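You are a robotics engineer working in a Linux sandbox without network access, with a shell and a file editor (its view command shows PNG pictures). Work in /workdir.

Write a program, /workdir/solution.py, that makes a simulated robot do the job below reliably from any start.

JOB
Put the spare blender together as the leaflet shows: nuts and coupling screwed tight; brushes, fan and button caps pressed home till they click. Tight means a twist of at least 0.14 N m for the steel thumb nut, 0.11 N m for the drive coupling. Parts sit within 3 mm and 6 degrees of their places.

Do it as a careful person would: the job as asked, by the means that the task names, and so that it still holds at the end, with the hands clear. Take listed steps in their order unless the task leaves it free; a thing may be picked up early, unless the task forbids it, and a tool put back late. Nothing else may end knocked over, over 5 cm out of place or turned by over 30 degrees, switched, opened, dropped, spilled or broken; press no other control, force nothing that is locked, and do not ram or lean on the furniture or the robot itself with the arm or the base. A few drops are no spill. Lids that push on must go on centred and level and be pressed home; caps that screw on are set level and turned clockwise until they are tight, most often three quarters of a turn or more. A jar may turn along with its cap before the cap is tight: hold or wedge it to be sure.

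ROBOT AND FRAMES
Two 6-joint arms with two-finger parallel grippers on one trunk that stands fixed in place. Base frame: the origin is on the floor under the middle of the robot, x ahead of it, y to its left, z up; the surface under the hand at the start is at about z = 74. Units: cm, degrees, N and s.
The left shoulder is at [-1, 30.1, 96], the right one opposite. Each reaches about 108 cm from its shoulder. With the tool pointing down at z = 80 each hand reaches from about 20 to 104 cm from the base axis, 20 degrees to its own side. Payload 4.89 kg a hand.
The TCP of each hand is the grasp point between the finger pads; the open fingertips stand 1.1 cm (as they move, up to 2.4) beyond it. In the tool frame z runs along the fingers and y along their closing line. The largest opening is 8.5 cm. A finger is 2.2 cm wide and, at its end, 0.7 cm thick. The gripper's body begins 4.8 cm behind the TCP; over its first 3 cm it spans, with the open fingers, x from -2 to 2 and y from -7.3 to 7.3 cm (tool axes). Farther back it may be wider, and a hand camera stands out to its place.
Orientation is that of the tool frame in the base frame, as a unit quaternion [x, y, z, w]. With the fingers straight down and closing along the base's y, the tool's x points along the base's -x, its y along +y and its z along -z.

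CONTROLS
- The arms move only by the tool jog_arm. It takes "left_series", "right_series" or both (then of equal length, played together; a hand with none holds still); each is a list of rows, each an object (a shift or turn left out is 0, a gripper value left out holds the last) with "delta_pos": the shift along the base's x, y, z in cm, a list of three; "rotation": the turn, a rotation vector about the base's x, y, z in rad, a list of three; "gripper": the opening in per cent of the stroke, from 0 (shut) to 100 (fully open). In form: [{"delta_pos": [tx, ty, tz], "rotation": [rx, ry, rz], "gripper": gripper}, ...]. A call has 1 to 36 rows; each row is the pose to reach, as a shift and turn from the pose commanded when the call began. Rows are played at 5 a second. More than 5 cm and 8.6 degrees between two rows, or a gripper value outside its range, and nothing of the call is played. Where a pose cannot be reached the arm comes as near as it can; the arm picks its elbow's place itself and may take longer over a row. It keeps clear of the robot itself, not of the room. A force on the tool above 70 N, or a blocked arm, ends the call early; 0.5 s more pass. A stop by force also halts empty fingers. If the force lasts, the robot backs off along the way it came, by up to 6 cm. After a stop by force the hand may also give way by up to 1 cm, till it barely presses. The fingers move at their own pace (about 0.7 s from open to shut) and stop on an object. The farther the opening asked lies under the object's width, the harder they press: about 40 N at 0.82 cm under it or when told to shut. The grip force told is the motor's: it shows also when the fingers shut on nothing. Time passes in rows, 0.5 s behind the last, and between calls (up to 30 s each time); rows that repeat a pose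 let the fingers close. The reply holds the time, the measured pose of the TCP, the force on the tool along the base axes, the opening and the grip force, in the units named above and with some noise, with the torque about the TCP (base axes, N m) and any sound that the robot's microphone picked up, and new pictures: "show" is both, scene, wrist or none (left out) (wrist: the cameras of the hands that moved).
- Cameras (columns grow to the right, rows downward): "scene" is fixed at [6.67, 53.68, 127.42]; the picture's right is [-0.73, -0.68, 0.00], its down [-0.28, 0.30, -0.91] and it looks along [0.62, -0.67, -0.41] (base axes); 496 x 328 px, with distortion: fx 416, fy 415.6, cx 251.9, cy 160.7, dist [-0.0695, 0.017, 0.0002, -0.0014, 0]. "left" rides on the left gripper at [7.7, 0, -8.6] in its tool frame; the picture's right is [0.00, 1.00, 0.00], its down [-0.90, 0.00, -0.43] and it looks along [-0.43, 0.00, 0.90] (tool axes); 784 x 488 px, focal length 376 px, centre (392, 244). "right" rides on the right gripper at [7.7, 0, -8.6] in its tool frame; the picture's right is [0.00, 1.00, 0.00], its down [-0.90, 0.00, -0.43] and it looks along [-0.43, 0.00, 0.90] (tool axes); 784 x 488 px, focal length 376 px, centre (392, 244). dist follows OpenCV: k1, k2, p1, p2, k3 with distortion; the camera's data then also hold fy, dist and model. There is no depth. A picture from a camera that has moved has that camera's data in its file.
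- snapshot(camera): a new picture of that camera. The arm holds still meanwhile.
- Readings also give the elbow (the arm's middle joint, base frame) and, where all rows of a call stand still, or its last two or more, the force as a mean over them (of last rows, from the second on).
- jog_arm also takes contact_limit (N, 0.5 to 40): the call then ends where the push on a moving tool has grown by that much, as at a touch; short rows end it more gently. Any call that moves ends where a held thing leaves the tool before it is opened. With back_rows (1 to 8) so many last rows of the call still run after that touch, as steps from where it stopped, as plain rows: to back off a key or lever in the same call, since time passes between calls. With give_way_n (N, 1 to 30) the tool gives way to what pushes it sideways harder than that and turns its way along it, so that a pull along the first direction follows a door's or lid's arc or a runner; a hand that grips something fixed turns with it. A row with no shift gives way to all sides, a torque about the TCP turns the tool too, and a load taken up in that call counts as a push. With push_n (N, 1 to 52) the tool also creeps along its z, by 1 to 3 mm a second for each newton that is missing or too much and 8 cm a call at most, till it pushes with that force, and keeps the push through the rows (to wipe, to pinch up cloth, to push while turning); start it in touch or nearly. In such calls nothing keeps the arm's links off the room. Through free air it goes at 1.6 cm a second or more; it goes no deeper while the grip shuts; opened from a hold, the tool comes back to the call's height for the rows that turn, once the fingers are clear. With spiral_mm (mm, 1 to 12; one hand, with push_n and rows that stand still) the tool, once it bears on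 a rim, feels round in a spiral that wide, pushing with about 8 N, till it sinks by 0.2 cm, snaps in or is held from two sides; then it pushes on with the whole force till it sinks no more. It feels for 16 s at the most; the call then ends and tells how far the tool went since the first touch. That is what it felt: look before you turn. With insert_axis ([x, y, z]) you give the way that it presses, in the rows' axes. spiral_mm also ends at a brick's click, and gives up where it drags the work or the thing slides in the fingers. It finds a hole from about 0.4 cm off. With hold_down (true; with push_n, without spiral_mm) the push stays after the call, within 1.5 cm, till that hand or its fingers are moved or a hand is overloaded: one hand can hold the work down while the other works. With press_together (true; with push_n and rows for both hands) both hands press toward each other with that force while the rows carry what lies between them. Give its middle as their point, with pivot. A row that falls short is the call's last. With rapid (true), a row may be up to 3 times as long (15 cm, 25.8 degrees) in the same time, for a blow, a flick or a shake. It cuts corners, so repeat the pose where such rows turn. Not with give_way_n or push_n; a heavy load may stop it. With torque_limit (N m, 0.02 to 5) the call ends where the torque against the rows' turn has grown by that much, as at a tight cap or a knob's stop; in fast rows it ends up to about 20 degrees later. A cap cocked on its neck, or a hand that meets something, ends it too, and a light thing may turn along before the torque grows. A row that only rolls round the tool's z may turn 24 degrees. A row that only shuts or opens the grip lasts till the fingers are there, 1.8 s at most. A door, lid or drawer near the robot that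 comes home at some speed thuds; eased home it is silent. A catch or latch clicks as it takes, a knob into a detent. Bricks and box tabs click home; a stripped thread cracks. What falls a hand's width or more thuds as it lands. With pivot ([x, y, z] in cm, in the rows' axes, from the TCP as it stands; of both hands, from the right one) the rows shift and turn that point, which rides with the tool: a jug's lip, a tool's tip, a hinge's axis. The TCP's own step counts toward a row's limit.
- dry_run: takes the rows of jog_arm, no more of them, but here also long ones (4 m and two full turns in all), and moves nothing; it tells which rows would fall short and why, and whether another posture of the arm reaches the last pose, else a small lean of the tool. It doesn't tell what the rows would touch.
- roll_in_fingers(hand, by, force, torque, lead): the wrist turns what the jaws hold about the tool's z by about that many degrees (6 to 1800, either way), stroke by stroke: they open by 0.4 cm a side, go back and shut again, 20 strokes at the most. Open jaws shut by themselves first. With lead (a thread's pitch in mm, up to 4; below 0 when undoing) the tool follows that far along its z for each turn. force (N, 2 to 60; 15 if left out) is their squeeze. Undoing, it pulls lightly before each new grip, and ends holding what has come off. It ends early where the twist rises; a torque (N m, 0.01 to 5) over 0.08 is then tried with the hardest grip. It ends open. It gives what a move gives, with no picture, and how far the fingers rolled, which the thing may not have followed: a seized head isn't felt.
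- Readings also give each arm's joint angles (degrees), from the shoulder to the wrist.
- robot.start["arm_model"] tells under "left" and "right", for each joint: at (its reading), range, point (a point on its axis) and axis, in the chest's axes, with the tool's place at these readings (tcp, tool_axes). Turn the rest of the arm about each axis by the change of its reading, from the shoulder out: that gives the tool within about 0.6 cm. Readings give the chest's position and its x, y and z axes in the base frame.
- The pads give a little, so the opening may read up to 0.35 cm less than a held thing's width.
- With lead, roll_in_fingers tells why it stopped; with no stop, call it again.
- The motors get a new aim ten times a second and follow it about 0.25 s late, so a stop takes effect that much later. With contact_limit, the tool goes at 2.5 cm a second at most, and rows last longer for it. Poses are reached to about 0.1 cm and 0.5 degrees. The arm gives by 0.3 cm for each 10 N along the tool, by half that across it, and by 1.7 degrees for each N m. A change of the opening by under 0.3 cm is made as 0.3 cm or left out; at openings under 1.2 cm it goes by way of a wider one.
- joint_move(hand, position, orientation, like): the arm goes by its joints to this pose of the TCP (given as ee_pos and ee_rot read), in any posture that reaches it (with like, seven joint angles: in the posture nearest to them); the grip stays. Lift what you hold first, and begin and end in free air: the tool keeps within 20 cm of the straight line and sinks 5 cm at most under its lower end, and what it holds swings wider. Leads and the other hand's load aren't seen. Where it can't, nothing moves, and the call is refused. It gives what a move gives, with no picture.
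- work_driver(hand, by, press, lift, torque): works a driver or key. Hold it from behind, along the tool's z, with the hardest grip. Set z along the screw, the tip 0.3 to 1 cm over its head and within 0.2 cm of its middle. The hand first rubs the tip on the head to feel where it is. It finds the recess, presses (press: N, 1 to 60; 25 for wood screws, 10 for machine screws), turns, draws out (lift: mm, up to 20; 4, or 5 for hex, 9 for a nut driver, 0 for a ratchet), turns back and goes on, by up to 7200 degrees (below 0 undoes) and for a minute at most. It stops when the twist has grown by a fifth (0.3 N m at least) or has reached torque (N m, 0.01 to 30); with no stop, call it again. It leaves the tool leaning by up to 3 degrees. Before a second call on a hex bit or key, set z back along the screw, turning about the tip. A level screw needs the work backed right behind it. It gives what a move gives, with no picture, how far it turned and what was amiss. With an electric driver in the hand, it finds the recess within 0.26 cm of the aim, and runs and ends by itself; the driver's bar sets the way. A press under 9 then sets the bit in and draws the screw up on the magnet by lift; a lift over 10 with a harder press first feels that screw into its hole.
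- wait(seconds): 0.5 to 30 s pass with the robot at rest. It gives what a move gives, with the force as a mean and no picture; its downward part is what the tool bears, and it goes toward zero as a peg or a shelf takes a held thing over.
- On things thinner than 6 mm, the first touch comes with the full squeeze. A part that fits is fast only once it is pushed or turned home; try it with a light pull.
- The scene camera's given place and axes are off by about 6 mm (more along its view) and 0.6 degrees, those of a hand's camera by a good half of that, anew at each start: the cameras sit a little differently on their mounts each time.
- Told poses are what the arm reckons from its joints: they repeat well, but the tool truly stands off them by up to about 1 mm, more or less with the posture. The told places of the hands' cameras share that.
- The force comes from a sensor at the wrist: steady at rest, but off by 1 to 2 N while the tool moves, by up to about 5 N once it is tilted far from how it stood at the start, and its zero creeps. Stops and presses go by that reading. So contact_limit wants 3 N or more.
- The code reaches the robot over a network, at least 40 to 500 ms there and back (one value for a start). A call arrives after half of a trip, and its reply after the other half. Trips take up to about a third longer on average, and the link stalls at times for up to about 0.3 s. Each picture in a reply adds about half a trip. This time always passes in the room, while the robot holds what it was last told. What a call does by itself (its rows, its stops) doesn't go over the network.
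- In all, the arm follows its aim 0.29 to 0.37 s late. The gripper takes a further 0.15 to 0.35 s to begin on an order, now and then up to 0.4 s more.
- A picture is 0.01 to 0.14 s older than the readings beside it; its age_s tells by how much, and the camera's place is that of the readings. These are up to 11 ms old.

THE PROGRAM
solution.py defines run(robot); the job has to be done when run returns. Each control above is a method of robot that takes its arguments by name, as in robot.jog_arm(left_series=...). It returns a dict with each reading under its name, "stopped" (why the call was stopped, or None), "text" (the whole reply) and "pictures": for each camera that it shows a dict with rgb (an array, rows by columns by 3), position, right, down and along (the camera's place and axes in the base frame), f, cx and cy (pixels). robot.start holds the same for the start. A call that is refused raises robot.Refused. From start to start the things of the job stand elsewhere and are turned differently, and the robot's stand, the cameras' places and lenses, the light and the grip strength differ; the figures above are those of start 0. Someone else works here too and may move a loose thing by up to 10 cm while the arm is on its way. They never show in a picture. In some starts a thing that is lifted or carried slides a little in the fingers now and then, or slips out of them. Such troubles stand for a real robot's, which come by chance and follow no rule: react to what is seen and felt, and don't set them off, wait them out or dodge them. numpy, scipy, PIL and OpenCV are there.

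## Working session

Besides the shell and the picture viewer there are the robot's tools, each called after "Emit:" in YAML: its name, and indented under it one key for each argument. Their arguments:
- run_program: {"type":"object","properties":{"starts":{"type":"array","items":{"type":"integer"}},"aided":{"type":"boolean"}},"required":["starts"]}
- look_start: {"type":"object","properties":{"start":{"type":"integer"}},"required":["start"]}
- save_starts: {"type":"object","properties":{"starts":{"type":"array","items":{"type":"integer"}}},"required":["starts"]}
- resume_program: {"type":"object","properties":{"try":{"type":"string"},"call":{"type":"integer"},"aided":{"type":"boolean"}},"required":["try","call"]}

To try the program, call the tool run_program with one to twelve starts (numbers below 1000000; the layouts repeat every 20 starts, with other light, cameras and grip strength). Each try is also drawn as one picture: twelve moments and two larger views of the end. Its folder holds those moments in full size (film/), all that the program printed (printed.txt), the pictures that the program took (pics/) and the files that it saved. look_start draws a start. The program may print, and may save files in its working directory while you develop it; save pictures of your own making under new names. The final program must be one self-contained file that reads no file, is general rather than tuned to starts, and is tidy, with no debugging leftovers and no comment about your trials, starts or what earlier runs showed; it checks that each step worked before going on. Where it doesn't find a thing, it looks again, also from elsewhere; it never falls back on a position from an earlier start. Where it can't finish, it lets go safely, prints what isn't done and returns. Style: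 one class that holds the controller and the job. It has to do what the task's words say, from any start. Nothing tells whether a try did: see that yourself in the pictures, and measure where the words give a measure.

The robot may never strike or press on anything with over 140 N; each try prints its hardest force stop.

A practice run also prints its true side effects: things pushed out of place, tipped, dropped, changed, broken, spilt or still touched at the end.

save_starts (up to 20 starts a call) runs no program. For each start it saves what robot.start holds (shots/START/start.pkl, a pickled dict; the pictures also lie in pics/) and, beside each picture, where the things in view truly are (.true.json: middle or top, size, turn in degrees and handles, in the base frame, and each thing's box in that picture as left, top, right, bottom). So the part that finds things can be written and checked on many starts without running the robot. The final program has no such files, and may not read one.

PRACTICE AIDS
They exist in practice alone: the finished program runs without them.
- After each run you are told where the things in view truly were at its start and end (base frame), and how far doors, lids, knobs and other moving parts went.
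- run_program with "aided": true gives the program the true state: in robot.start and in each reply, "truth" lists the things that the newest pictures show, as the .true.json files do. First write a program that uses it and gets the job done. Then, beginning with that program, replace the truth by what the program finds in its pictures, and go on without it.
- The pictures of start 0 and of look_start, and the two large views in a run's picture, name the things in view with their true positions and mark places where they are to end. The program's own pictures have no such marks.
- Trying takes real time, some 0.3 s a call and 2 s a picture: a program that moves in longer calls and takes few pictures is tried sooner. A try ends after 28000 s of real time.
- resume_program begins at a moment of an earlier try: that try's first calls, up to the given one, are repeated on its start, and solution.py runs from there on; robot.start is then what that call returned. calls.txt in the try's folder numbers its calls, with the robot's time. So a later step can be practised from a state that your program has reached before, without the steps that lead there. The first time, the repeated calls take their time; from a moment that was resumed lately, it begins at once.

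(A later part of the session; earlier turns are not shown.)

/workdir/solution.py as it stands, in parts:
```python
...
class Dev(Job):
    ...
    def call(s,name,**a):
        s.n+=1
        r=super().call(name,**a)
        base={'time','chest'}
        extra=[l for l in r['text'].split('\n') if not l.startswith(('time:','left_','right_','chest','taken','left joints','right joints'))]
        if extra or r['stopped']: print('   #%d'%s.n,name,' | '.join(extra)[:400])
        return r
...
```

```bash
cd /workdir; ls dev runs; sed -i "s/'taken','left joints'/'taken','stops so far','left joints'/" dev/tail0.py; grep -v 'jog_arm stops so far: [0-9]*, the hardest at [0-9]* N$' runs/007_start2/printed.txt | cut -c1-230 | head -90
```

```text
dev:
core.py
e1.py
g1.py
kin.py
lib0.py
m1.py
m2.py
m3.py
m4.py
m5.py
mont.py
montage.py
ortho.py
par1.pkl
par2.pkl
par2l.pkl
s2_a.pkl
tail0.py
vis.py

runs:
002_start1
003_start1
004_start1
005_start2
006_start2
007_start2
calib [ 58.92 -16.98  75.54] [ 0.02  0.02 -0.01] [ 0.4  -0.1   0.37  0.02 -0.01  0.01  0.24  0.17 -0.26 -0.23  0.35 -0.08] 0.8258412279787067 [0.05 0.06 0.18 0.42 0.39 2.06 0.51 0.38 0.19 0.72 1.31 1.71]
a #13 t 23.2 p [ 0.01 -0.03 -0.01] F [0.8 0.5 0.2] T [-0.06, 0.12, 0.01] w 8.51 g 0.0
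corr #14 t 24.0 p [-0.02  0.04 -0.02] F [ 0.6  0.5 -0.1] T [-0.07, 0.08, 0.0] w 8.51 g 0.0
[0.11 0.11 0.23]
corr #15 t 24.9 p [ 0.02 -0.04  0.  ] F [ 0.8  0.6 -0.1] T [-0.09, 0.11, 0.0] w 8.51 g 0.0
[0.11 0.11 0.23]
corr #16 t 25.8 p [-0.01  0.05  0.  ] F [0.4 0.4 0.5] T [-0.04, 0.05, -0.01] w 8.51 g 0.0
[-0.34 -0.11 -0.23]
null #17 t 26.7 p [-0.01  0.05  0.  ] F [ 0.2  0.2 -0.1] T [-0.02, 0.02, -0.01] w 8.51 g 0.0
null #18 t 27.6 p [-0.01  0.05  0.  ] F [0.2 0.3 0.3] T [-0.02, 0.01, 0.0] w 8.51 g 0.0
null #19 t 28.5 p [-0.01  0.05  0.  ] F [-0.3  0.3  0. ] T [-0.04, -0.05, -0.01] w 8.51 g 0.1
down #20 t 29.6 p [-0.02  0.04 -1.01] F [0.4 0.4 0.2] T [-0.07, 0.05, 0.01] w 8.51 g 0.0
[-0.34  0.   -0.23]
down #21 t 30.6 p [-0.05  0.04 -2.03] F [0.5 0.  0.2] T [0.0, 0.07, 0.01] w 8.51 g 0.0
[-0.34  0.   -0.23]
down #22 t 31.7 p [-0.05  0.03 -3.01] F [ 0.7 -0.2 -0.5] T [0.03, 0.11, 0.0] w 8.51 g 0.1
[-0.34 -0.11 -0.23]
down #23 t 32.8 p [-0.03  0.02 -4.03] F [0.6 0.  0.1] T [-0.01, 0.07, 0.01] w 8.51 g 0.1
[-0.34  0.   -0.23]
down #24 t 33.9 p [-0.03  0.06 -5.01] F [0.7 0.3 0. ] T [-0.05, 0.1, 0.01] w 8.51 g 0.1
[-0.34 -0.11 -0.23]
wait #25 t 36.5 p [-0.04  0.06 -5.01] F [0.6 0.4 0.4] T [-0.05, 0.07, 0.01] w 8.51 g 0.1
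wait #26 t 39.0 p [-0.04  0.06 -5.01] F [0.7 0.1 0.4] T [-0.03, 0.09, 0.02] w 8.51 g 0.1
wait #27 t 41.6 p [-0.04  0.06 -5.01] F [0.6 0.1 0.4] T [-0.01, 0.08, 0.01] w 8.51 g 0.2
see mount [49.9  -3.84 74.  ] [-0.   -0.   -0.03] match 0.87 n 64
at grasp #36 t 51.3 p [ 0.01 -0.01  0.01] F [0.8 0.2 0.1] T [-0.02, 0.11, 0.0] w 3.2 g 0.0
gripped #37 t 53.0 p [ 0.01 -0.01  0.01] F [ 1.   0.4 -0.2] T [-0.06, 0.15, 0.0] w 1.49 g 8.2
lifted #38 t 54.3 p [0.09 0.03 1.48] F [ 0.9  0.  -1.1] T [0.0, 0.13, -0.02] w 1.49 g 8.2
see plate [ 58.92 -16.99  75.55] [0.02 0.   0.14] match 0.78 n 472
held mount [-0.17 -0.04  0.22 -0.3   1.42  0.01] spread [0.05 0.01 0.07 0.59 0.97 1.  ] match 0.66 n 66
   #43 jog_arm stops so far: 1, the hardest at 73 N | stopped in row 1 (right hand): the force on the tool passed its limit at 73 N (the readings are from after the stop); the commanded pose is now the measured one
   #44 jog_arm stops so far: 2, the hardest at 78 N | stopped in row 2 (right hand): the force on the tool passed its limit at 78 N (the readings are from after the stop); the commanded pose is now the measured one
   #45 jog_arm stops so far: 3, the hardest at 78 N | stopped in row 2 (right hand): the force on the tool passed its limit at 77 N (the readings are from after the stop); the commanded pose is now the measured one
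   #46 jog_arm stops so far: 4, the hardest at 78 N | stopped in row 2 (right hand): the force on the tool passed its limit at 74 N (the readings are from after the stop); the commanded pose is now the measured one
above #46 t 63.5 p [ 0.74 -0.04  6.17] F [4.4 3.5 5.7] T [-0.35, 0.29, 0.0] w 1.45 g 7.7
   #47 jog_arm stops so far: 4, the hardest at 78 N | stopped in row 3 (right hand): the force on the tool changed by as much as was asked; the commanded pose now lies on the row's line, as far along as the tool got
down #47 t 64.7 p [ 0.76 -0.03  6.21] F [2.6 1.6 7.7] T [-0.31, 0.31, 0.01] w 1.45 g 7.7
   #48 jog_arm the right tool went since the first touch: [1.33, 0.66, -4.61] | stops so far: 4, the hardest at 78 N
spiral #48 t 74.8 p [2.1  0.61 1.6 ] F [2.2 1.5 2.7] T [-0.26, 0.22, 0.05] w 1.49 g 8.8
open #49 t 76.5 p [2.12 0.69 1.54] F [2.5 2.3 1.4] T [-0.14, 0.08, 0.02] w 2.64 g 0.0
see mount [ 58.41 -19.78  75.86] [ 0.15 -0.08  0.14] match -0.00 n 65
see mount [51.48  9.94 74.  ] [ 0.   -0.    0.06] match 0.86 n 65
at grasp #60 t 90.6 p [ 0.06 -0.    0.05] F [0.3 0.1 0.1] T [-0.02, 0.04, -0.01] w 3.23 g 0.1
gripped #61 t 92.4 p [ 0.06 -0.    0.05] F [ 0.6 -0.2 -0.1] T [0.03, 0.07, 0.0] w 1.45 g 7.7
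lifted #62 t 93.7 p [ 0.03 -0.01  1.48] F [ 0.4  0.4 -0.3] T [-0.06, 0.05, -0.02] w 1.45 g 8.1
   #65 jog_arm stops so far: 5, the hardest at 78 N | stopped in row 3 (right hand): the force on the tool passed its limit at 70 N (the readings are from after the stop); the commanded pose is now the measured one
see plate [ 58.99 -17.1   75.55] [ 0.02 -0.   -1.63] match 0.21 n 462
held mount [-0.06  0.05  0.2   0.1   1.67 -0.  ] spread [0.06 0.01 0.09 0.63 0.84 1.  ] match 0.65 n 61
   #67 jog_arm stops so far: 6, the hardest at 87 N | stopped in row 1 (right hand): the force on the tool passed its limit at 87 N (the readings are from after the stop); the commanded pose is now the measured one
   #68 jog_arm stops so far: 7, the hardest at 87 N | stopped in row 2 (right hand): the force on the tool passed its limit at 79 N (the readings are from after the stop); the commanded pose is now the measured one
   #69 jog_arm stops so far: 8, the hardest at 87 N | stopped in row 2 (right hand): the force on the tool passed its limit at 79 N (the readings are from after the stop); the commanded pose is now the measured one
   #70 jog_arm stops so far: 9, the hardest at 87 N | stopped in row 2 (right hand): the force on the tool passed its limit at 76 N (the readings are from after the stop); the commanded pose is now the measured one
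above #70 t 103.2 p [0.92 0.04 6.36] F [ 3.8 -3.4  6. ] T [0.14, 0.32, 0.0] w 1.45 g 7.6
   #71 jog_arm stops so far: 9, the hardest at 87 N | stopped in row 3 (right hand): the force on the tool changed by as much as was asked; the commanded pose now lies on the row's line, as far along as the tool got
down #71 t 104.3 p [0.95 0.03 6.4 ] F [ 2.6 -0.8  7.9] T [0.12, 0.37, 0.03] w 1.39 g 7.7
   #72 jog_arm the right tool went since the first touch: [0.59, 0.16, -1.86] | stops so far: 9, the hardest at 87 N | stopped in row 3 (right hand): it sank and bears again, or is held from two sides; the commanded pose is now th
spiral #72 t 114.3 p [1.54 0.19 4.54] F [0.1 0.  0.7] T [0.03, 0.09, 0.01] w 1.45 g 8.4
open #73 t 116.2 p [1.69 0.11 4.61] F [ 4.1 -2.3  0.3] T [0.09, 0.19, -0.01] w 2.51 g 0.0
see mount [ 58.49 -14.24  75.84] [-0.09 -0.06 -1.63] match 0.23 n 65
see mount [55.52 11.97 74.  ] [ 0.   -0.   -0.02] match 0.86 n 65
at grasp #84 t 128.1 p [-0.03 -0.03  0.06] F [0.7 0.6 0.2] T [-0.07, 0.09, 0.01] w 3.2 g 0.1
gripped #85 t 129.7 p [-0.03 -0.03  0.06] F [ 0.6  0.1 -0.3] T [-0.02, 0.09, 0.0] w 1.49 g 6.6
lifted #86 t 131.0 p [0.02 0.02 1.53] F [-0.1 -0.3 -1. ] T [0.06, -0.02, -0.01] w 1.49 g 6.5
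see plate [ 58.94 -16.99  75.54] [ 0.02  0.01 -1.08] match 0.14 n 370
held mount [-0.12  0.03  0.18  0.18 -1.07  0.  ] spread [0.05 0.01 0.07 0.6  0.96 1.  ] match 0.70 n 60
above #94 t 141.2 p [ 0.02 -0.08  3.14] F [ 0.3 -0.1 -0.3] T [0.03, 0.05, 0.0] w 1.49 g 5.7
   #95 jog_arm stops so far: 9, the hardest at 87 N | stopped in row 9 (right hand): the force on the tool changed by as much as was asked; the commanded pose now lies on the row's line, as far along as the tool got
down #95 t 143.5 p [-0.04 -0.04  2.1 ] F [ 1.2  0.1 -0.6] T [-0.02, 0.15, 0.02] w 1.49 g 6.4
   #96 jog_arm the right tool went since the first touch: [0.12, -0.4, -0.58] | stops so far: 9, the hardest at 87 N | stopped in row 3 (right hand): it sank and bears again, or is held from two sides; the commanded pose is now th
spiral #96 t 148.4 p [ 0.09 -0.44  1.52] F [ 0.4 -0.3  2. ] T [-0.1, 0.09, 0.0] w 1.49 g 6.3
open #97 t 149.9 p [ 0.1  -0.48  1.48] F [ 0.6 -1.6 -1.4] T [-0.15, 0.01, 0.0] w 2.64 g 0.1
see mount [ 63.81 -19.65  75.57] [-0.33  0.09 -1.08] match 0.09 n 65
see mount [77.05 -3.08 74.  ] [-0. -0.  0.] match 0.85 n 65
   #105 jog_arm stops so far: 9, the hardest at 87 N | stopped in row 3 (right hand): the force on the tool changed by as much as was asked; the commanded pose now lies on the row's line, as far along as the tool got
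   #106 jog_arm stops so far: 10, the hardest at 87 N | stopped in row 2 (right hand): the force on the tool passed its limit at 78 N (the readings are from after the stop); the commanded pose is now the measured one
   #107 jog_arm stops so far: 11, the hardest at 87 N | stopped in row 2 (right hand): the force on the tool passed its limit at 70 N (the readings are from after the stop); the commanded pose is now the measured one
at grasp #108 t 161.0 p [0.77 0.2  3.98] F [ 3.2 -3.6 66.9] T [2.78, 0.64, -0.01] w 3.43 g 7.8
   #109 jog_arm stops so far: 12, the hardest at 87 N | stopped in row 2 (right hand): the force on the tool passed its limit at 79 N (the readings are from after the stop); the commanded pose is now the measured one
gripped #109 t 162.4 p [0.85 0.25 3.83] F [ 0.7 -0.6 -0.5] T [0.07, 0.13, 0.0] w 1.32 g 0.0
lifted #110 t 164.1 p [ 0.09 -0.1   1.62] F [ 0.9 -1.1  2.4] T [0.19, 0.1, -0.01] w 1.35 g 0.2
see plate [ 58.92 -16.92  75.54] [ 0.02  0.01 -1.2 ] match 0.26 n 244
held mount [-0.15  0.01 -0.02 -0.03 -3.97 -0.05] spread [0.08 0.04 0.18 0.97 1.61 1.  ] match -0.12 n 74
above #118 t 173.0 p [0.01 0.03 3.15] F [ 0.2  0.  -1.2] T [0.0, 0.02, 0.0] w 1.32 g 0.1
down #119 t 177.1 p [-0.02 -0.03 -0.18] F [ 0.5  0.5 -0.1] T [-0.06, 0.06, 0.01] w 1.32 g 0.1
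open #120 t 178.8 p [-0.02 -0.03 -0.18] F [ 0.6 -0.2  0.3] T [0.03, 0.08, 0.0] w 2.64 g 0.1
see mount [ 63.87 -14.31  75.53] [ 0.01  0.01 -1.2 ] match 0.02 n 58
see motor [ 53.77 -32.23  74.01] [-0.    0.01  0.61] match 0.74 n 432
at grasp #131 t 191.7 p [-0.06 -0.    0.07] F [ 1.2  0.6 -0.3] T [-0.07, 0.16, 0.0] w 7.03 g 0.1
gripped #132 t 194.2 p [-0.08  0.02  0.15] F [-2.1  0.1  3.5] T [0.04, -0.02, 0.01] w 4.88 g 40.4
lifted #133 t 195.5 p [-0.01 -0.06  1.34] F [ 0.3  0.2 -5.6] T [-0.02, 0.05, 0.0] w 4.88 g 40.9
```

```bash
cd /workdir && cat dev/core.py
```

```text
from types import SimpleNamespace as Record

import cv2
import numpy as np
from scipy.spatial.transform import Rotation

TABLE = 74.0
TOP, FOOT, SIDES = 1, 2, 4
ALL = TOP | FOOT | SIDES


def frame(position=(0, 0, 0), turn=(0, 0, 0)):
    pose = np.eye(4)
    pose[:3, :3] = Rotation.from_rotvec(np.radians(turn)).as_matrix()
    pose[:3, 3] = position
    return pose


def spin(angle):
    return frame(turn=(0, 0, angle))


def pointing(position, yaw=0.0, lean=0.0):
    return frame(position, (0, 0, yaw)) @ frame(turn=(0, 180 + lean, 0))


def shifted(pose, shift):
    return frame(shift) @ pose


def raised(pose, height):
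    return shifted(pose, (0, 0, height))


def carry(pose, points):
    return np.asarray(points) @ pose[:3, :3].T + pose[:3, 3]


def turn_of(matrix):
    return np.degrees(Rotation.from_matrix(matrix[:3, :3]).as_rotvec())


inverse = np.linalg.inv
norm = np.linalg.norm


def slab(x, y, half_x, half_y, corner, low, high, edges=ALL, hole=False):
    return x, y, half_x, half_y, corner, low, high, edges, hole


def disc(x, y, radius, low, high, edges=ALL):
    return slab(x, y, radius, radius, radius, low, high, edges)


def bore(x, y, radius, low, high, edges=TOP):
    return slab(x, y, radius, radius, radius, low, high, edges, True)


def distance(solids, points):
    points = points[..., None, :]
    gap = np.abs(points[..., :2] - solids[:, :2]) - solids[:, 2:4] + solids[:, 4:5]
    outside = np.maximum(gap, 0)
    flat = np.hypot(outside[..., 0], outside[..., 1]) + np.minimum(gap.max(-1), 0) - solids[:, 4]
    holes = solids[:, 8] > 0
    tall = np.maximum(solids[:, 5] - points[..., 2], points[..., 2] - solids[:, 6]) - 0.1 * holes
    each = np.hypot(np.maximum(flat, 0), np.maximum(tall, 0)) + np.minimum(np.maximum(flat, tall), 0)
    nearest = each[..., ~holes].min(-1)
    return np.maximum(nearest, -each[..., holes].min(-1)) if holes.any() else nearest


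def rim(half_x, half_y, corner, step):
    pieces = []
    for quarter in range(4):
        a, b = (half_y, half_x) if quarter % 2 else (half_x, half_y)
        count = int(round(2 * (b - corner) / step))
        along = ((np.arange(count) + 0.5) / max(count, 1) * 2 - 1) * (b - corner)
        line = np.array([a + 1j * along, np.full(count, 1j)])
        count = max(int(round(np.pi / 2 * corner / step)), 3 * (corner == a))
        arc = np.exp(0.5j * np.pi * (np.arange(count) + 0.5) / max(count, 1))
        bend = np.array([complex(a - corner, b - corner) + corner * arc, 1j * arc])
        pieces.append(np.hstack([line, bend]) * 1j ** quarter)
    return np.hstack(pieces)


def outline(solids, eye, step):
    rows = [np.zeros((0, 6))]
    for x, y, half_x, half_y, corner, low, high, edges, hole in solids:
        edges = int(edges)
        if not edges:
            continue
        at, way = rim(half_x, half_y, corner, step)
        for flag, z in ((TOP, high), (FOOT, low)):
            if edges & flag:
                rows.append(np.c_[x + at.real, y + at.imag, np.full(len(at), z), way.real, way.imag, 0 * at.real])
        toward = complex(eye[0] - x, eye[1] - y)
        if edges & SIDES and corner == half_x == half_y and abs(toward) > corner:
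            z = np.arange(low + step / 2, high, step)
            for sign in (-1, 1):
                side = corner * np.exp(1j * (np.angle(toward) + sign * np.arccos(corner / abs(toward))))
                rows.append(np.outer(z, (0, 0, 1, 0, 0, 0)) + (x + side.real, y + side.imag, 0, 0, 0, 1))
    rows = np.vstack(rows)
    return rows[:, :3], rows[:, 3:]


PAIR = (-1, 1)
STUDS = [(2.2 + 2.7 * i, 2.7 * j) for i in PAIR for j in PAIR]
RODS = [(-2.6, 5.5 * j) for j in PAIR]
SHAPES = {name: np.array(solids, float) for name, solids in {
    'plate': [slab(0, 0, 8.3, 7, 1.45, -1.5, 0, TOP), disc(-5.7, -4.5, 1.08, 0, 1.2),
              bore(-5.7, -4.5, 0.85, 0.1, 1.2, 0), slab(-5.5, 1.6, 0.67, 3.48, 0.1, 0, 1.42)]
             + [disc(x, y, 0.25, 0, 2.6, 0) for x, y in STUDS]
             + [disc(x, y, 0.27, 0, 11.4, SIDES) for x, y in RODS],
    'block': [slab(0, 0, 1.4, 4.18, 0.3, 0, 1.93, TOP)] + [bore(0, 2.4 * j, 0.33, 0.2, 1.93) for j in PAIR],
    'mount': [disc(0, 0, 0.79, 0, 1.38), bore(0, 0, 0.32, 0, 1.38, TOP | FOOT)],
    'motor': [slab(0, 0, 3.48, 4.19, 0.55, 0, 0.4, TOP), disc(0, 0, 2.2, 0.4, 5.1, TOP),
              disc(0, 0, 2.56, 1.4, 4.1), disc(0, 0, 1.89, 5.1, 5.5, TOP), disc(0, 0, 0.39, 5.5, 10.25, TOP | SIDES)]
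             + [bore(2.7 * i, 2.7 * j, 0.36, 0, 0.4) for i in PAIR for j in PAIR]
             + [disc(0, 3.35 * j, 0.75, 0.4, 3.78) for j in PAIR] + [bore(0, 3.35 * j, 0.33, 2, 3.78) for j in PAIR],
    'brush': [disc(0, 0, 0.31, 0.1, 1.6, FOOT | SIDES), disc(0, 0, 0.69, 1.6, 2.88)],
    'fan': [disc(0, 0, 2.7, 0, 0.15, TOP), disc(0, 0, 0.8, 0, 1.35, TOP), bore(0, 0, 0.41, 0, 1.35)],
    'capacitor': [disc(0, 0, 0.79, 0, 3.15)],
    'board': [slab(0, 0, 0.08, 3, 0, 0, 5.5)],
    'housing': [slab(0, 0, 8.3, 7, 1.45, 0, 9.2), slab(0, 0, 7.92, 6.62, 1.07, 0, 9.2, TOP | FOOT, True)],
    'deck': [slab(0, 0, 8.3, 7, 1.45, 0, 0.55, TOP), disc(2.2, 0, 4.4, 0.55, 2.15, TOP),
             bore(2.2, 0, 4.0, 0.65, 2.15), bore(2.2, 0, 0.55, 0, 0.55)]
            + [bore(x, y, 0.34, 0, 0.55) for x, y in RODS]
            + [disc(-5.87, 1.6 * j, 0.87, 0.5, 0.56, TOP) for j in (-3, -1, 1, 3)]
            + [disc(-5.87, 1.6 * j, 0.28, 0.55, 1.3, 0) for j in (-3, -1, 1, 3)],
    'nut': [disc(0, 0, 0.7, 0, 0.6, 0), disc(0, 0, 1.04, 0.6, 1.98, TOP | SIDES), bore(0, 0, 0.3, 0, 1.98)],
    'seal': [disc(0, 0, 1.3, 0, 0.88), bore(0, 0, 0.42, 0, 0.88, TOP | FOOT)],
    'coupling': [disc(0, 0, 1.49, 0, 1.37)],
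    'cap': [disc(0, 0, 1.02, 0, 1.18)],
}.items()}


def reach_of_tips(width):
    return 2.43 - 0.0235 * (width - 1) ** 2


def finger_solids(width):
    tip, solids = reach_of_tips(width), []
    for j in PAIR:
        solids += [slab(0, j * (width / 2 + 0.37), 1.12, 0.37, 0, tip - 3.9, tip + 0.03),
                   slab(0, j * (width / 2 + 1.0), 0.85, 0.35, 0, tip - 3.9, tip - 0.6),
                   slab(0, j * (width / 2 + 1.7), 1.6, 1.65, 0, tip - 6.0, tip - 3.8),
                   slab(0, j * (width / 4 + 4.0), 1.9, 3.9 - width / 4, 0, -8.0, tip - 5.3)]
    return np.array(solids, float)


def posture(hand, pose):
    mirror = np.array([1, 1 if hand == 'right' else -1, 1.0])
    base, up = np.array([6, -42, 96.0]), np.array([0, 0, 1.0])
    tool_x, tool_z = pose[:3, 0] * mirror, pose[:3, 2] * mirror
    wrist = pose[:3, 3] * mirror - base - 24.2 * tool_z
    if norm(wrist[:2]) < 25:
        return None
    swing = np.arctan2(wrist[1], wrist[0]) - np.arcsin(13.4 / norm(wrist[:2]))
    out, side = np.array([np.cos(swing), np.sin(swing), 0]), np.array([-np.sin(swing), np.cos(swing), 0])
    pitch = np.arctan2(-tool_z @ out, -tool_z[2])
    link = out * np.cos(pitch) - up * np.sin(pitch)
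    end = wrist - 10 * link - 12.7 * side
    bend = ((end @ out) ** 2 + end[2] ** 2 - 42.5 ** 2 - 39.2 ** 2) / (2 * 42.5 * 39.2)
    if abs(bend) >= 1:
        return None
    bend = np.arccos(bend)
    lift = np.arctan2(end @ out, end[2]) - np.arctan2(39.2 * np.sin(bend), 42.5 + 39.2 * np.cos(bend))
    roll = np.arctan2(-tool_x @ np.cross(tool_z, link), -tool_x @ link)
    elbow = 42.5 * (out * np.sin(lift) + up * np.cos(lift)) + 0.7 * side
    balls = [(elbow + side, 6.0), ((elbow + 2 * end) / 3, 4.2), (end - 1.8 * side, 4.3), (end + 6 * side, 4.3),
             (wrist - 11.8 * link, 4.3), (wrist - 5 * link, 4.3), (wrist - 1.8 * tool_z, 4.3), (wrist + 5 * tool_z, 4.0)]
    return Record(bend=np.degrees(bend), roll=np.degrees(roll), skew=np.degrees(np.arcsin(tool_z @ side)),
                  balls=np.array([[*((centre + base) * mirror), radius] for centre, radius in balls]))


class Job:
    def __init__(self, robot):
        self.robot = robot
        self.state = dict(robot.start)
        self.mount_error = {'left': np.eye(4), 'right': np.eye(4)}

    def call(self, name, **arguments):
        reply = getattr(self.robot, name)(**arguments)
        self.state.update(reply)
        return reply

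    def tool(self, hand):
        pose = frame(self.state[hand + '_ee_pos'])
        pose[:3, :3] = Rotation.from_quat(self.state[hand + '_ee_rot']).as_matrix()
        return pose

    def width(self, hand):
        return self.state[hand + '_width']

    def play(self, hand, poses, opening=None, **options):
        start = self.tool(hand)
        rows = [{'delta_pos': (pose[:3, 3] - start[:3, 3]).tolist(),
                 'rotation': np.radians(turn_of(pose[:3, :3] @ start[:3, :3].T)).tolist()} for pose in poses]
        if opening is not None:
            rows[0]['gripper'] = float(np.clip(opening / 0.085, 0, 100))
        return self.call('jog_arm', **{hand + '_series': rows}, **options)

    @staticmethod
    def between(start, goal, step=4.0, detour=0):
        def split(pose):
            axis = np.cross((0, 0, -1), pose[:3, 2])
            lean = axis / (norm(axis) + 1e-9) * np.degrees(np.arctan2(norm(axis), -pose[2, 2]))
            level = frame(turn=-lean) @ pose
            return np.r_[pose[:3, 3], lean, np.degrees(np.arctan2(-level[1, 0], -level[0, 0]))]
        a, b = split(start), split(goal)
        b[6] = a[6] + (b[6] - a[6] + 180) % 360 - 180 + 360 * detour
        count = int(max(norm(b[:3] - a[:3]) / step, (norm(b[3:6] - a[3:6]) + abs(b[6] - a[6])) / 8)) + 1
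        return [frame(c[:3], c[3:6]) @ pointing((0, 0, 0), c[6]) for c in np.linspace(a, b, count + 1)[1:]]

    def glide(self, hand, goal, opening=None, step=4.0, rest=0, **options):
        start = self.tool(hand)
        for detour in (0, 1, -1):
            path = self.between(start, goal, step, detour)
            rolls = [p.roll for p in (posture(hand, pose) for pose in [start] + path) if p]
            if np.abs(np.diff(rolls)).max(initial=0) < 90:
                break
        size = 20 if len(path) > 20 and step > 1 else 36 - rest
        for first in range(0, len(path), size):
            reply = self.play(hand, path[first:first + size] + [goal] * (rest if first + size >= len(path) else 0), opening, **options)
            if reply['stopped']:
                break
        return reply

    def grip(self, hand, opening):
        return self.play(hand, [self.tool(hand)] * 3, opening)

    def look(self, hand):
        picture = self.call('snapshot', camera=hand)['pictures'][hand]
        return self.view_of(picture, hand, self.tool(hand), self.width(hand))

    def view_of(self, picture, hand, tool, width):
        told = frame(picture['position'])
        told[:3, :3] = Rotation.from_matrix(np.c_[picture['right'], picture['down'], picture['along']]).as_matrix()
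        rgb = cv2.GaussianBlur(picture['rgb'].astype(np.float32), (0, 0), 0.7)
        mixed = rgb @ np.array([[0.4, 0.9, 0.3], [0.45, -0.9, 0.5], [0.15, 0, -0.8]], np.float32)
        return Record(hand=hand, told=told, focal=picture['f'], centre=np.array([picture['cx'], picture['cy']]) - 0.5,
                      rgb=rgb, mixed=mixed, fingers=(finger_solids(width), tool), fields={})

    def camera(self, view):
        return view.told @ self.mount_error[view.hand]

    def project(self, view, points):
        local = carry(inverse(self.camera(view)), points)
        return local[..., :2] / np.maximum(local[..., 2:], 1e-3) * view.focal + view.centre

    def unhidden(self, view, points, bodies):
        eye = self.camera(view)[:3, 3]
        rays = eye - points
        lengths = norm(rays, axis=1)
        pixels = self.project(view, points)
        seen = ((pixels > 4) & (pixels < 2 * view.centre - 4)).all(1)
        for solids, pose in bodies:
            centre = carry(pose, (0, 0, (solids[:, 5].min() + solids[:, 6].max()) / 2))
            size = np.hypot(norm(np.abs(solids[:, :2]) + solids[:, 2:4], axis=1).max(), np.ptp(solids[:, 5:7]) / 2)
            along = ((centre - points) * rays).sum(1) / lengths
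            near = np.flatnonzero(seen & (((centre - points) ** 2).sum(1) - along ** 2 < size ** 2) & (along > -size))
            local, way = carry(inverse(pose), points[near]), rays[near] / lengths[near, None] @ pose[:3, :3]
            gone = np.maximum(along[near] - size, 0.07)
            limit = np.minimum(along[near] + size, lengths[near] - 2)
            while len(near):
                gap = distance(solids, local + way * gone[:, None])
                seen[near[gap < -0.02]] = False
                gone = gone + np.maximum(gap, 0.05 + 0.04 * np.minimum(gone, 4))
                on = (gap >= -0.02) & (gone < limit)
                near, local, way, gone, limit = near[on], local[on], way[on], gone[on], limit[on]
        return seen

    def contour(self, view, bodies, screens=(), spacing=4.0):
        eye = self.camera(view)[:3, 3]
        points, ways = [], []
        for solids, pose in bodies:
            step = spacing * norm(eye - pose[:3, 3]) / view.focal
            at, way = outline(solids, carry(inverse(pose), eye), step)
            points.append(carry(pose, at))
            ways.append(way @ pose[:3, :3].T)
        points, ways = np.vstack(points), np.vstack(ways)
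        sight = (points - eye) / norm(points - eye, axis=1)[:, None]
        keep = norm(np.cross(sight, ways), axis=1) > 0.3
        keep[keep] = self.unhidden(view, points[keep], [view.fingers, *bodies, *screens])
        return points[keep], ways[keep]

    def normals(self, view, points, ways):
        pixels = self.project(view, points)
        along = self.project(view, points + 0.01 * ways) - pixels
        return pixels, along[..., ::-1] * (-1, 1) / (norm(along, axis=-1, keepdims=True) + 1e-12)

    @staticmethod
    def sample(image, pixels):
        flat = pixels.reshape(-1, 2).astype(np.float32)
        flat = np.vstack([flat, np.zeros((-len(flat) % 1024 or 1024, 2), np.float32)]).reshape(-1, 1024, 2)
        values = cv2.remap(image, flat, None, cv2.INTER_LINEAR)
        return values.reshape(-1, *image.shape[2:])[:pixels.size // 2].reshape(*pixels.shape[:-1], *image.shape[2:])

    def edge_field(self, view, blur):
        if 0 not in view.fields:
            dx, dy = (cv2.Sobel(view.mixed, cv2.CV_32F, *order) / 8 for order in ((1, 0), (0, 1)))
            xx, xy, yy = (dx * dx).sum(2), (dx * dy).sum(2), (dy * dy).sum(2)
            floor = (0.03 * (view.mixed[..., 0] + 25)) ** 2
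            view.fields[0] = np.dstack([xx - yy, 2 * xy]) / (xx + yy + floor)[..., None]
        if blur not in view.fields:
            view.fields[blur] = cv2.GaussianBlur(view.fields[0], (0, 0), blur)
        return view.fields[blur]

    def edge_match(self, view, points, ways, blur=0):
        pixels, normal = self.normals(view, points, ways)
        field = self.sample(self.edge_field(view, blur), pixels)
        return field[..., 0] * (normal[..., 0] ** 2 - normal[..., 1] ** 2) + field[..., 1] * 2 * normal.prod(-1)

    def nearest_edges(self, view, pixels, normal, span):
        steps = np.arange(-span - 1.5, span + 1.6, 0.5)
        line = pixels[:, None] + normal[:, None] * steps[:, None]
        across = normal[:, None, ::-1] * (-1, 1)
        profile = sum(self.sample(view.mixed, line + k * across) for k in (-1, 0, 1)) / 3
        slope = norm(profile[:, 2:] - profile[:, :-2], axis=2)
        strength = slope[:, 1:-1] / (profile[:, 2:-2, 0] + 25)
        peaks = (slope[:, 1:-1] >= slope[:, :-2]) & (slope[:, 1:-1] > slope[:, 2:])
        merit = np.sqrt(strength) * peaks * np.exp(-(steps[2:-2] / span) ** 2)
        index, best = np.arange(len(pixels)), merit.argmax(1)
        before, here, after = (slope[index, best + k] for k in range(3))
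        offset = steps[2 + best] + 0.25 * np.clip((before - after) / np.minimum(before - 2 * here + after, -1e-6), -1, 1)
        return offset, np.clip((strength[index, best] - 0.015) / 0.08, 0, 1) * peaks[index, best]

    def fit(self, views, bodies, pose, doubt, screens=(), spans=(5, 3, 2, 1.5), calibrate=False, axes=None):
        """bodies: (solids, pose relative to `pose`)."""
        axes = pose[:3, :3].copy() if axes is None else axes
        stiffness = 1 / np.r_[doubt, [0.4] * 6 if calibrate else []] ** 2
        total = np.zeros(len(stiffness))
        for number, span in enumerate(spans):
            if number in (0, 2):
                placed = [(solids, pose @ offset) for solids, offset in bodies]
                contours = [self.contour(view, placed, screens) for view in views]
                contours = [(carry(inverse(pose), points), ways @ pose[:3, :3]) for points, ways in contours]
            rows, offsets, weights = [], [], []
            for view, (points, ways) in zip(views, contours):
                points, camera = carry(pose, points), self.camera(view)
                pixels, normal = self.normals(view, points, ways @ pose[:3, :3].T)
                offset, weight = self.nearest_edges(view, pixels, normal, span)
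                local = carry(inverse(camera), points)
                pull = np.c_[normal, -(normal * local[:, :2]).sum(1) / local[:, 2]] * view.focal / local[:, 2:]
                world = pull @ camera[:3, :3].T
                row = [world @ axes, np.radians(np.cross(points - pose[:3, 3], world)) @ axes]
                rows.append(np.hstack(row + [-pull, -np.radians(np.cross(local, pull))] * calibrate))
                offsets.append(offset)
                weights.append(weight / max(1.0, np.sqrt(len(weight) / 20)))
            rows, offsets, weights = np.vstack(rows), np.hstack(offsets), np.hstack(weights)
            step = np.zeros(len(total))
            for scale in np.geomspace(span, max(0.5, span / 5), 6):
                robust = 2 * weights / (1 + ((rows @ step - offsets) / scale) ** 2)
                information = rows.T * robust @ rows + np.diag(stiffness)
                step = np.linalg.solve(information, rows.T @ (robust * offsets) - stiffness * total)
            total += step
            pose = frame(pose[:3, 3] + axes @ step[:3], axes @ step[3:6]) @ shifted(pose, -pose[:3, 3])
            if calibrate:
                self.mount_error[views[0].hand] = self.mount_error[views[0].hand] @ frame(step[6:9], step[9:])
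        matches = np.hstack([self.edge_match(view, carry(pose, points), ways @ pose[:3, :3].T)
                             for view, (points, ways) in zip(views, contours)])
        return Record(pose=pose, match=matches.sum() / (len(matches) + 3), count=len(matches), change=total,
                      spread=np.sqrt(np.diag(np.linalg.inv(information))))

    def sweep(self, view, bodies, pose, radius, yaws=(0,), screens=()):
        """Best pose on a level grid around `pose`."""
        step = max(2.0 * norm(self.camera(view)[:3, 3] - pose[:3, 3]) / view.focal, radius / 12)
        line = np.arange(-int(radius / step), int(radius / step) + 1) * step
        shifts = np.array([(x, y, 0) for x in line for y in line])
        best = -9, pose
        for yaw in yaws:
            turned = frame(pose[:3, 3], (0, 0, yaw)) @ shifted(pose, -pose[:3, 3])
            points, ways = self.contour(view, [(solids, turned @ offset) for solids, offset in bodies], screens, 6)
            scores = self.edge_match(view, points + shifts[:, None], ways, 1.5).sum(1) / (len(points) + 3)
            if scores.max() > best[0]:
                best = scores.max(), shifted(turned, shifts[scores.argmax()])
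        return best[1]
```

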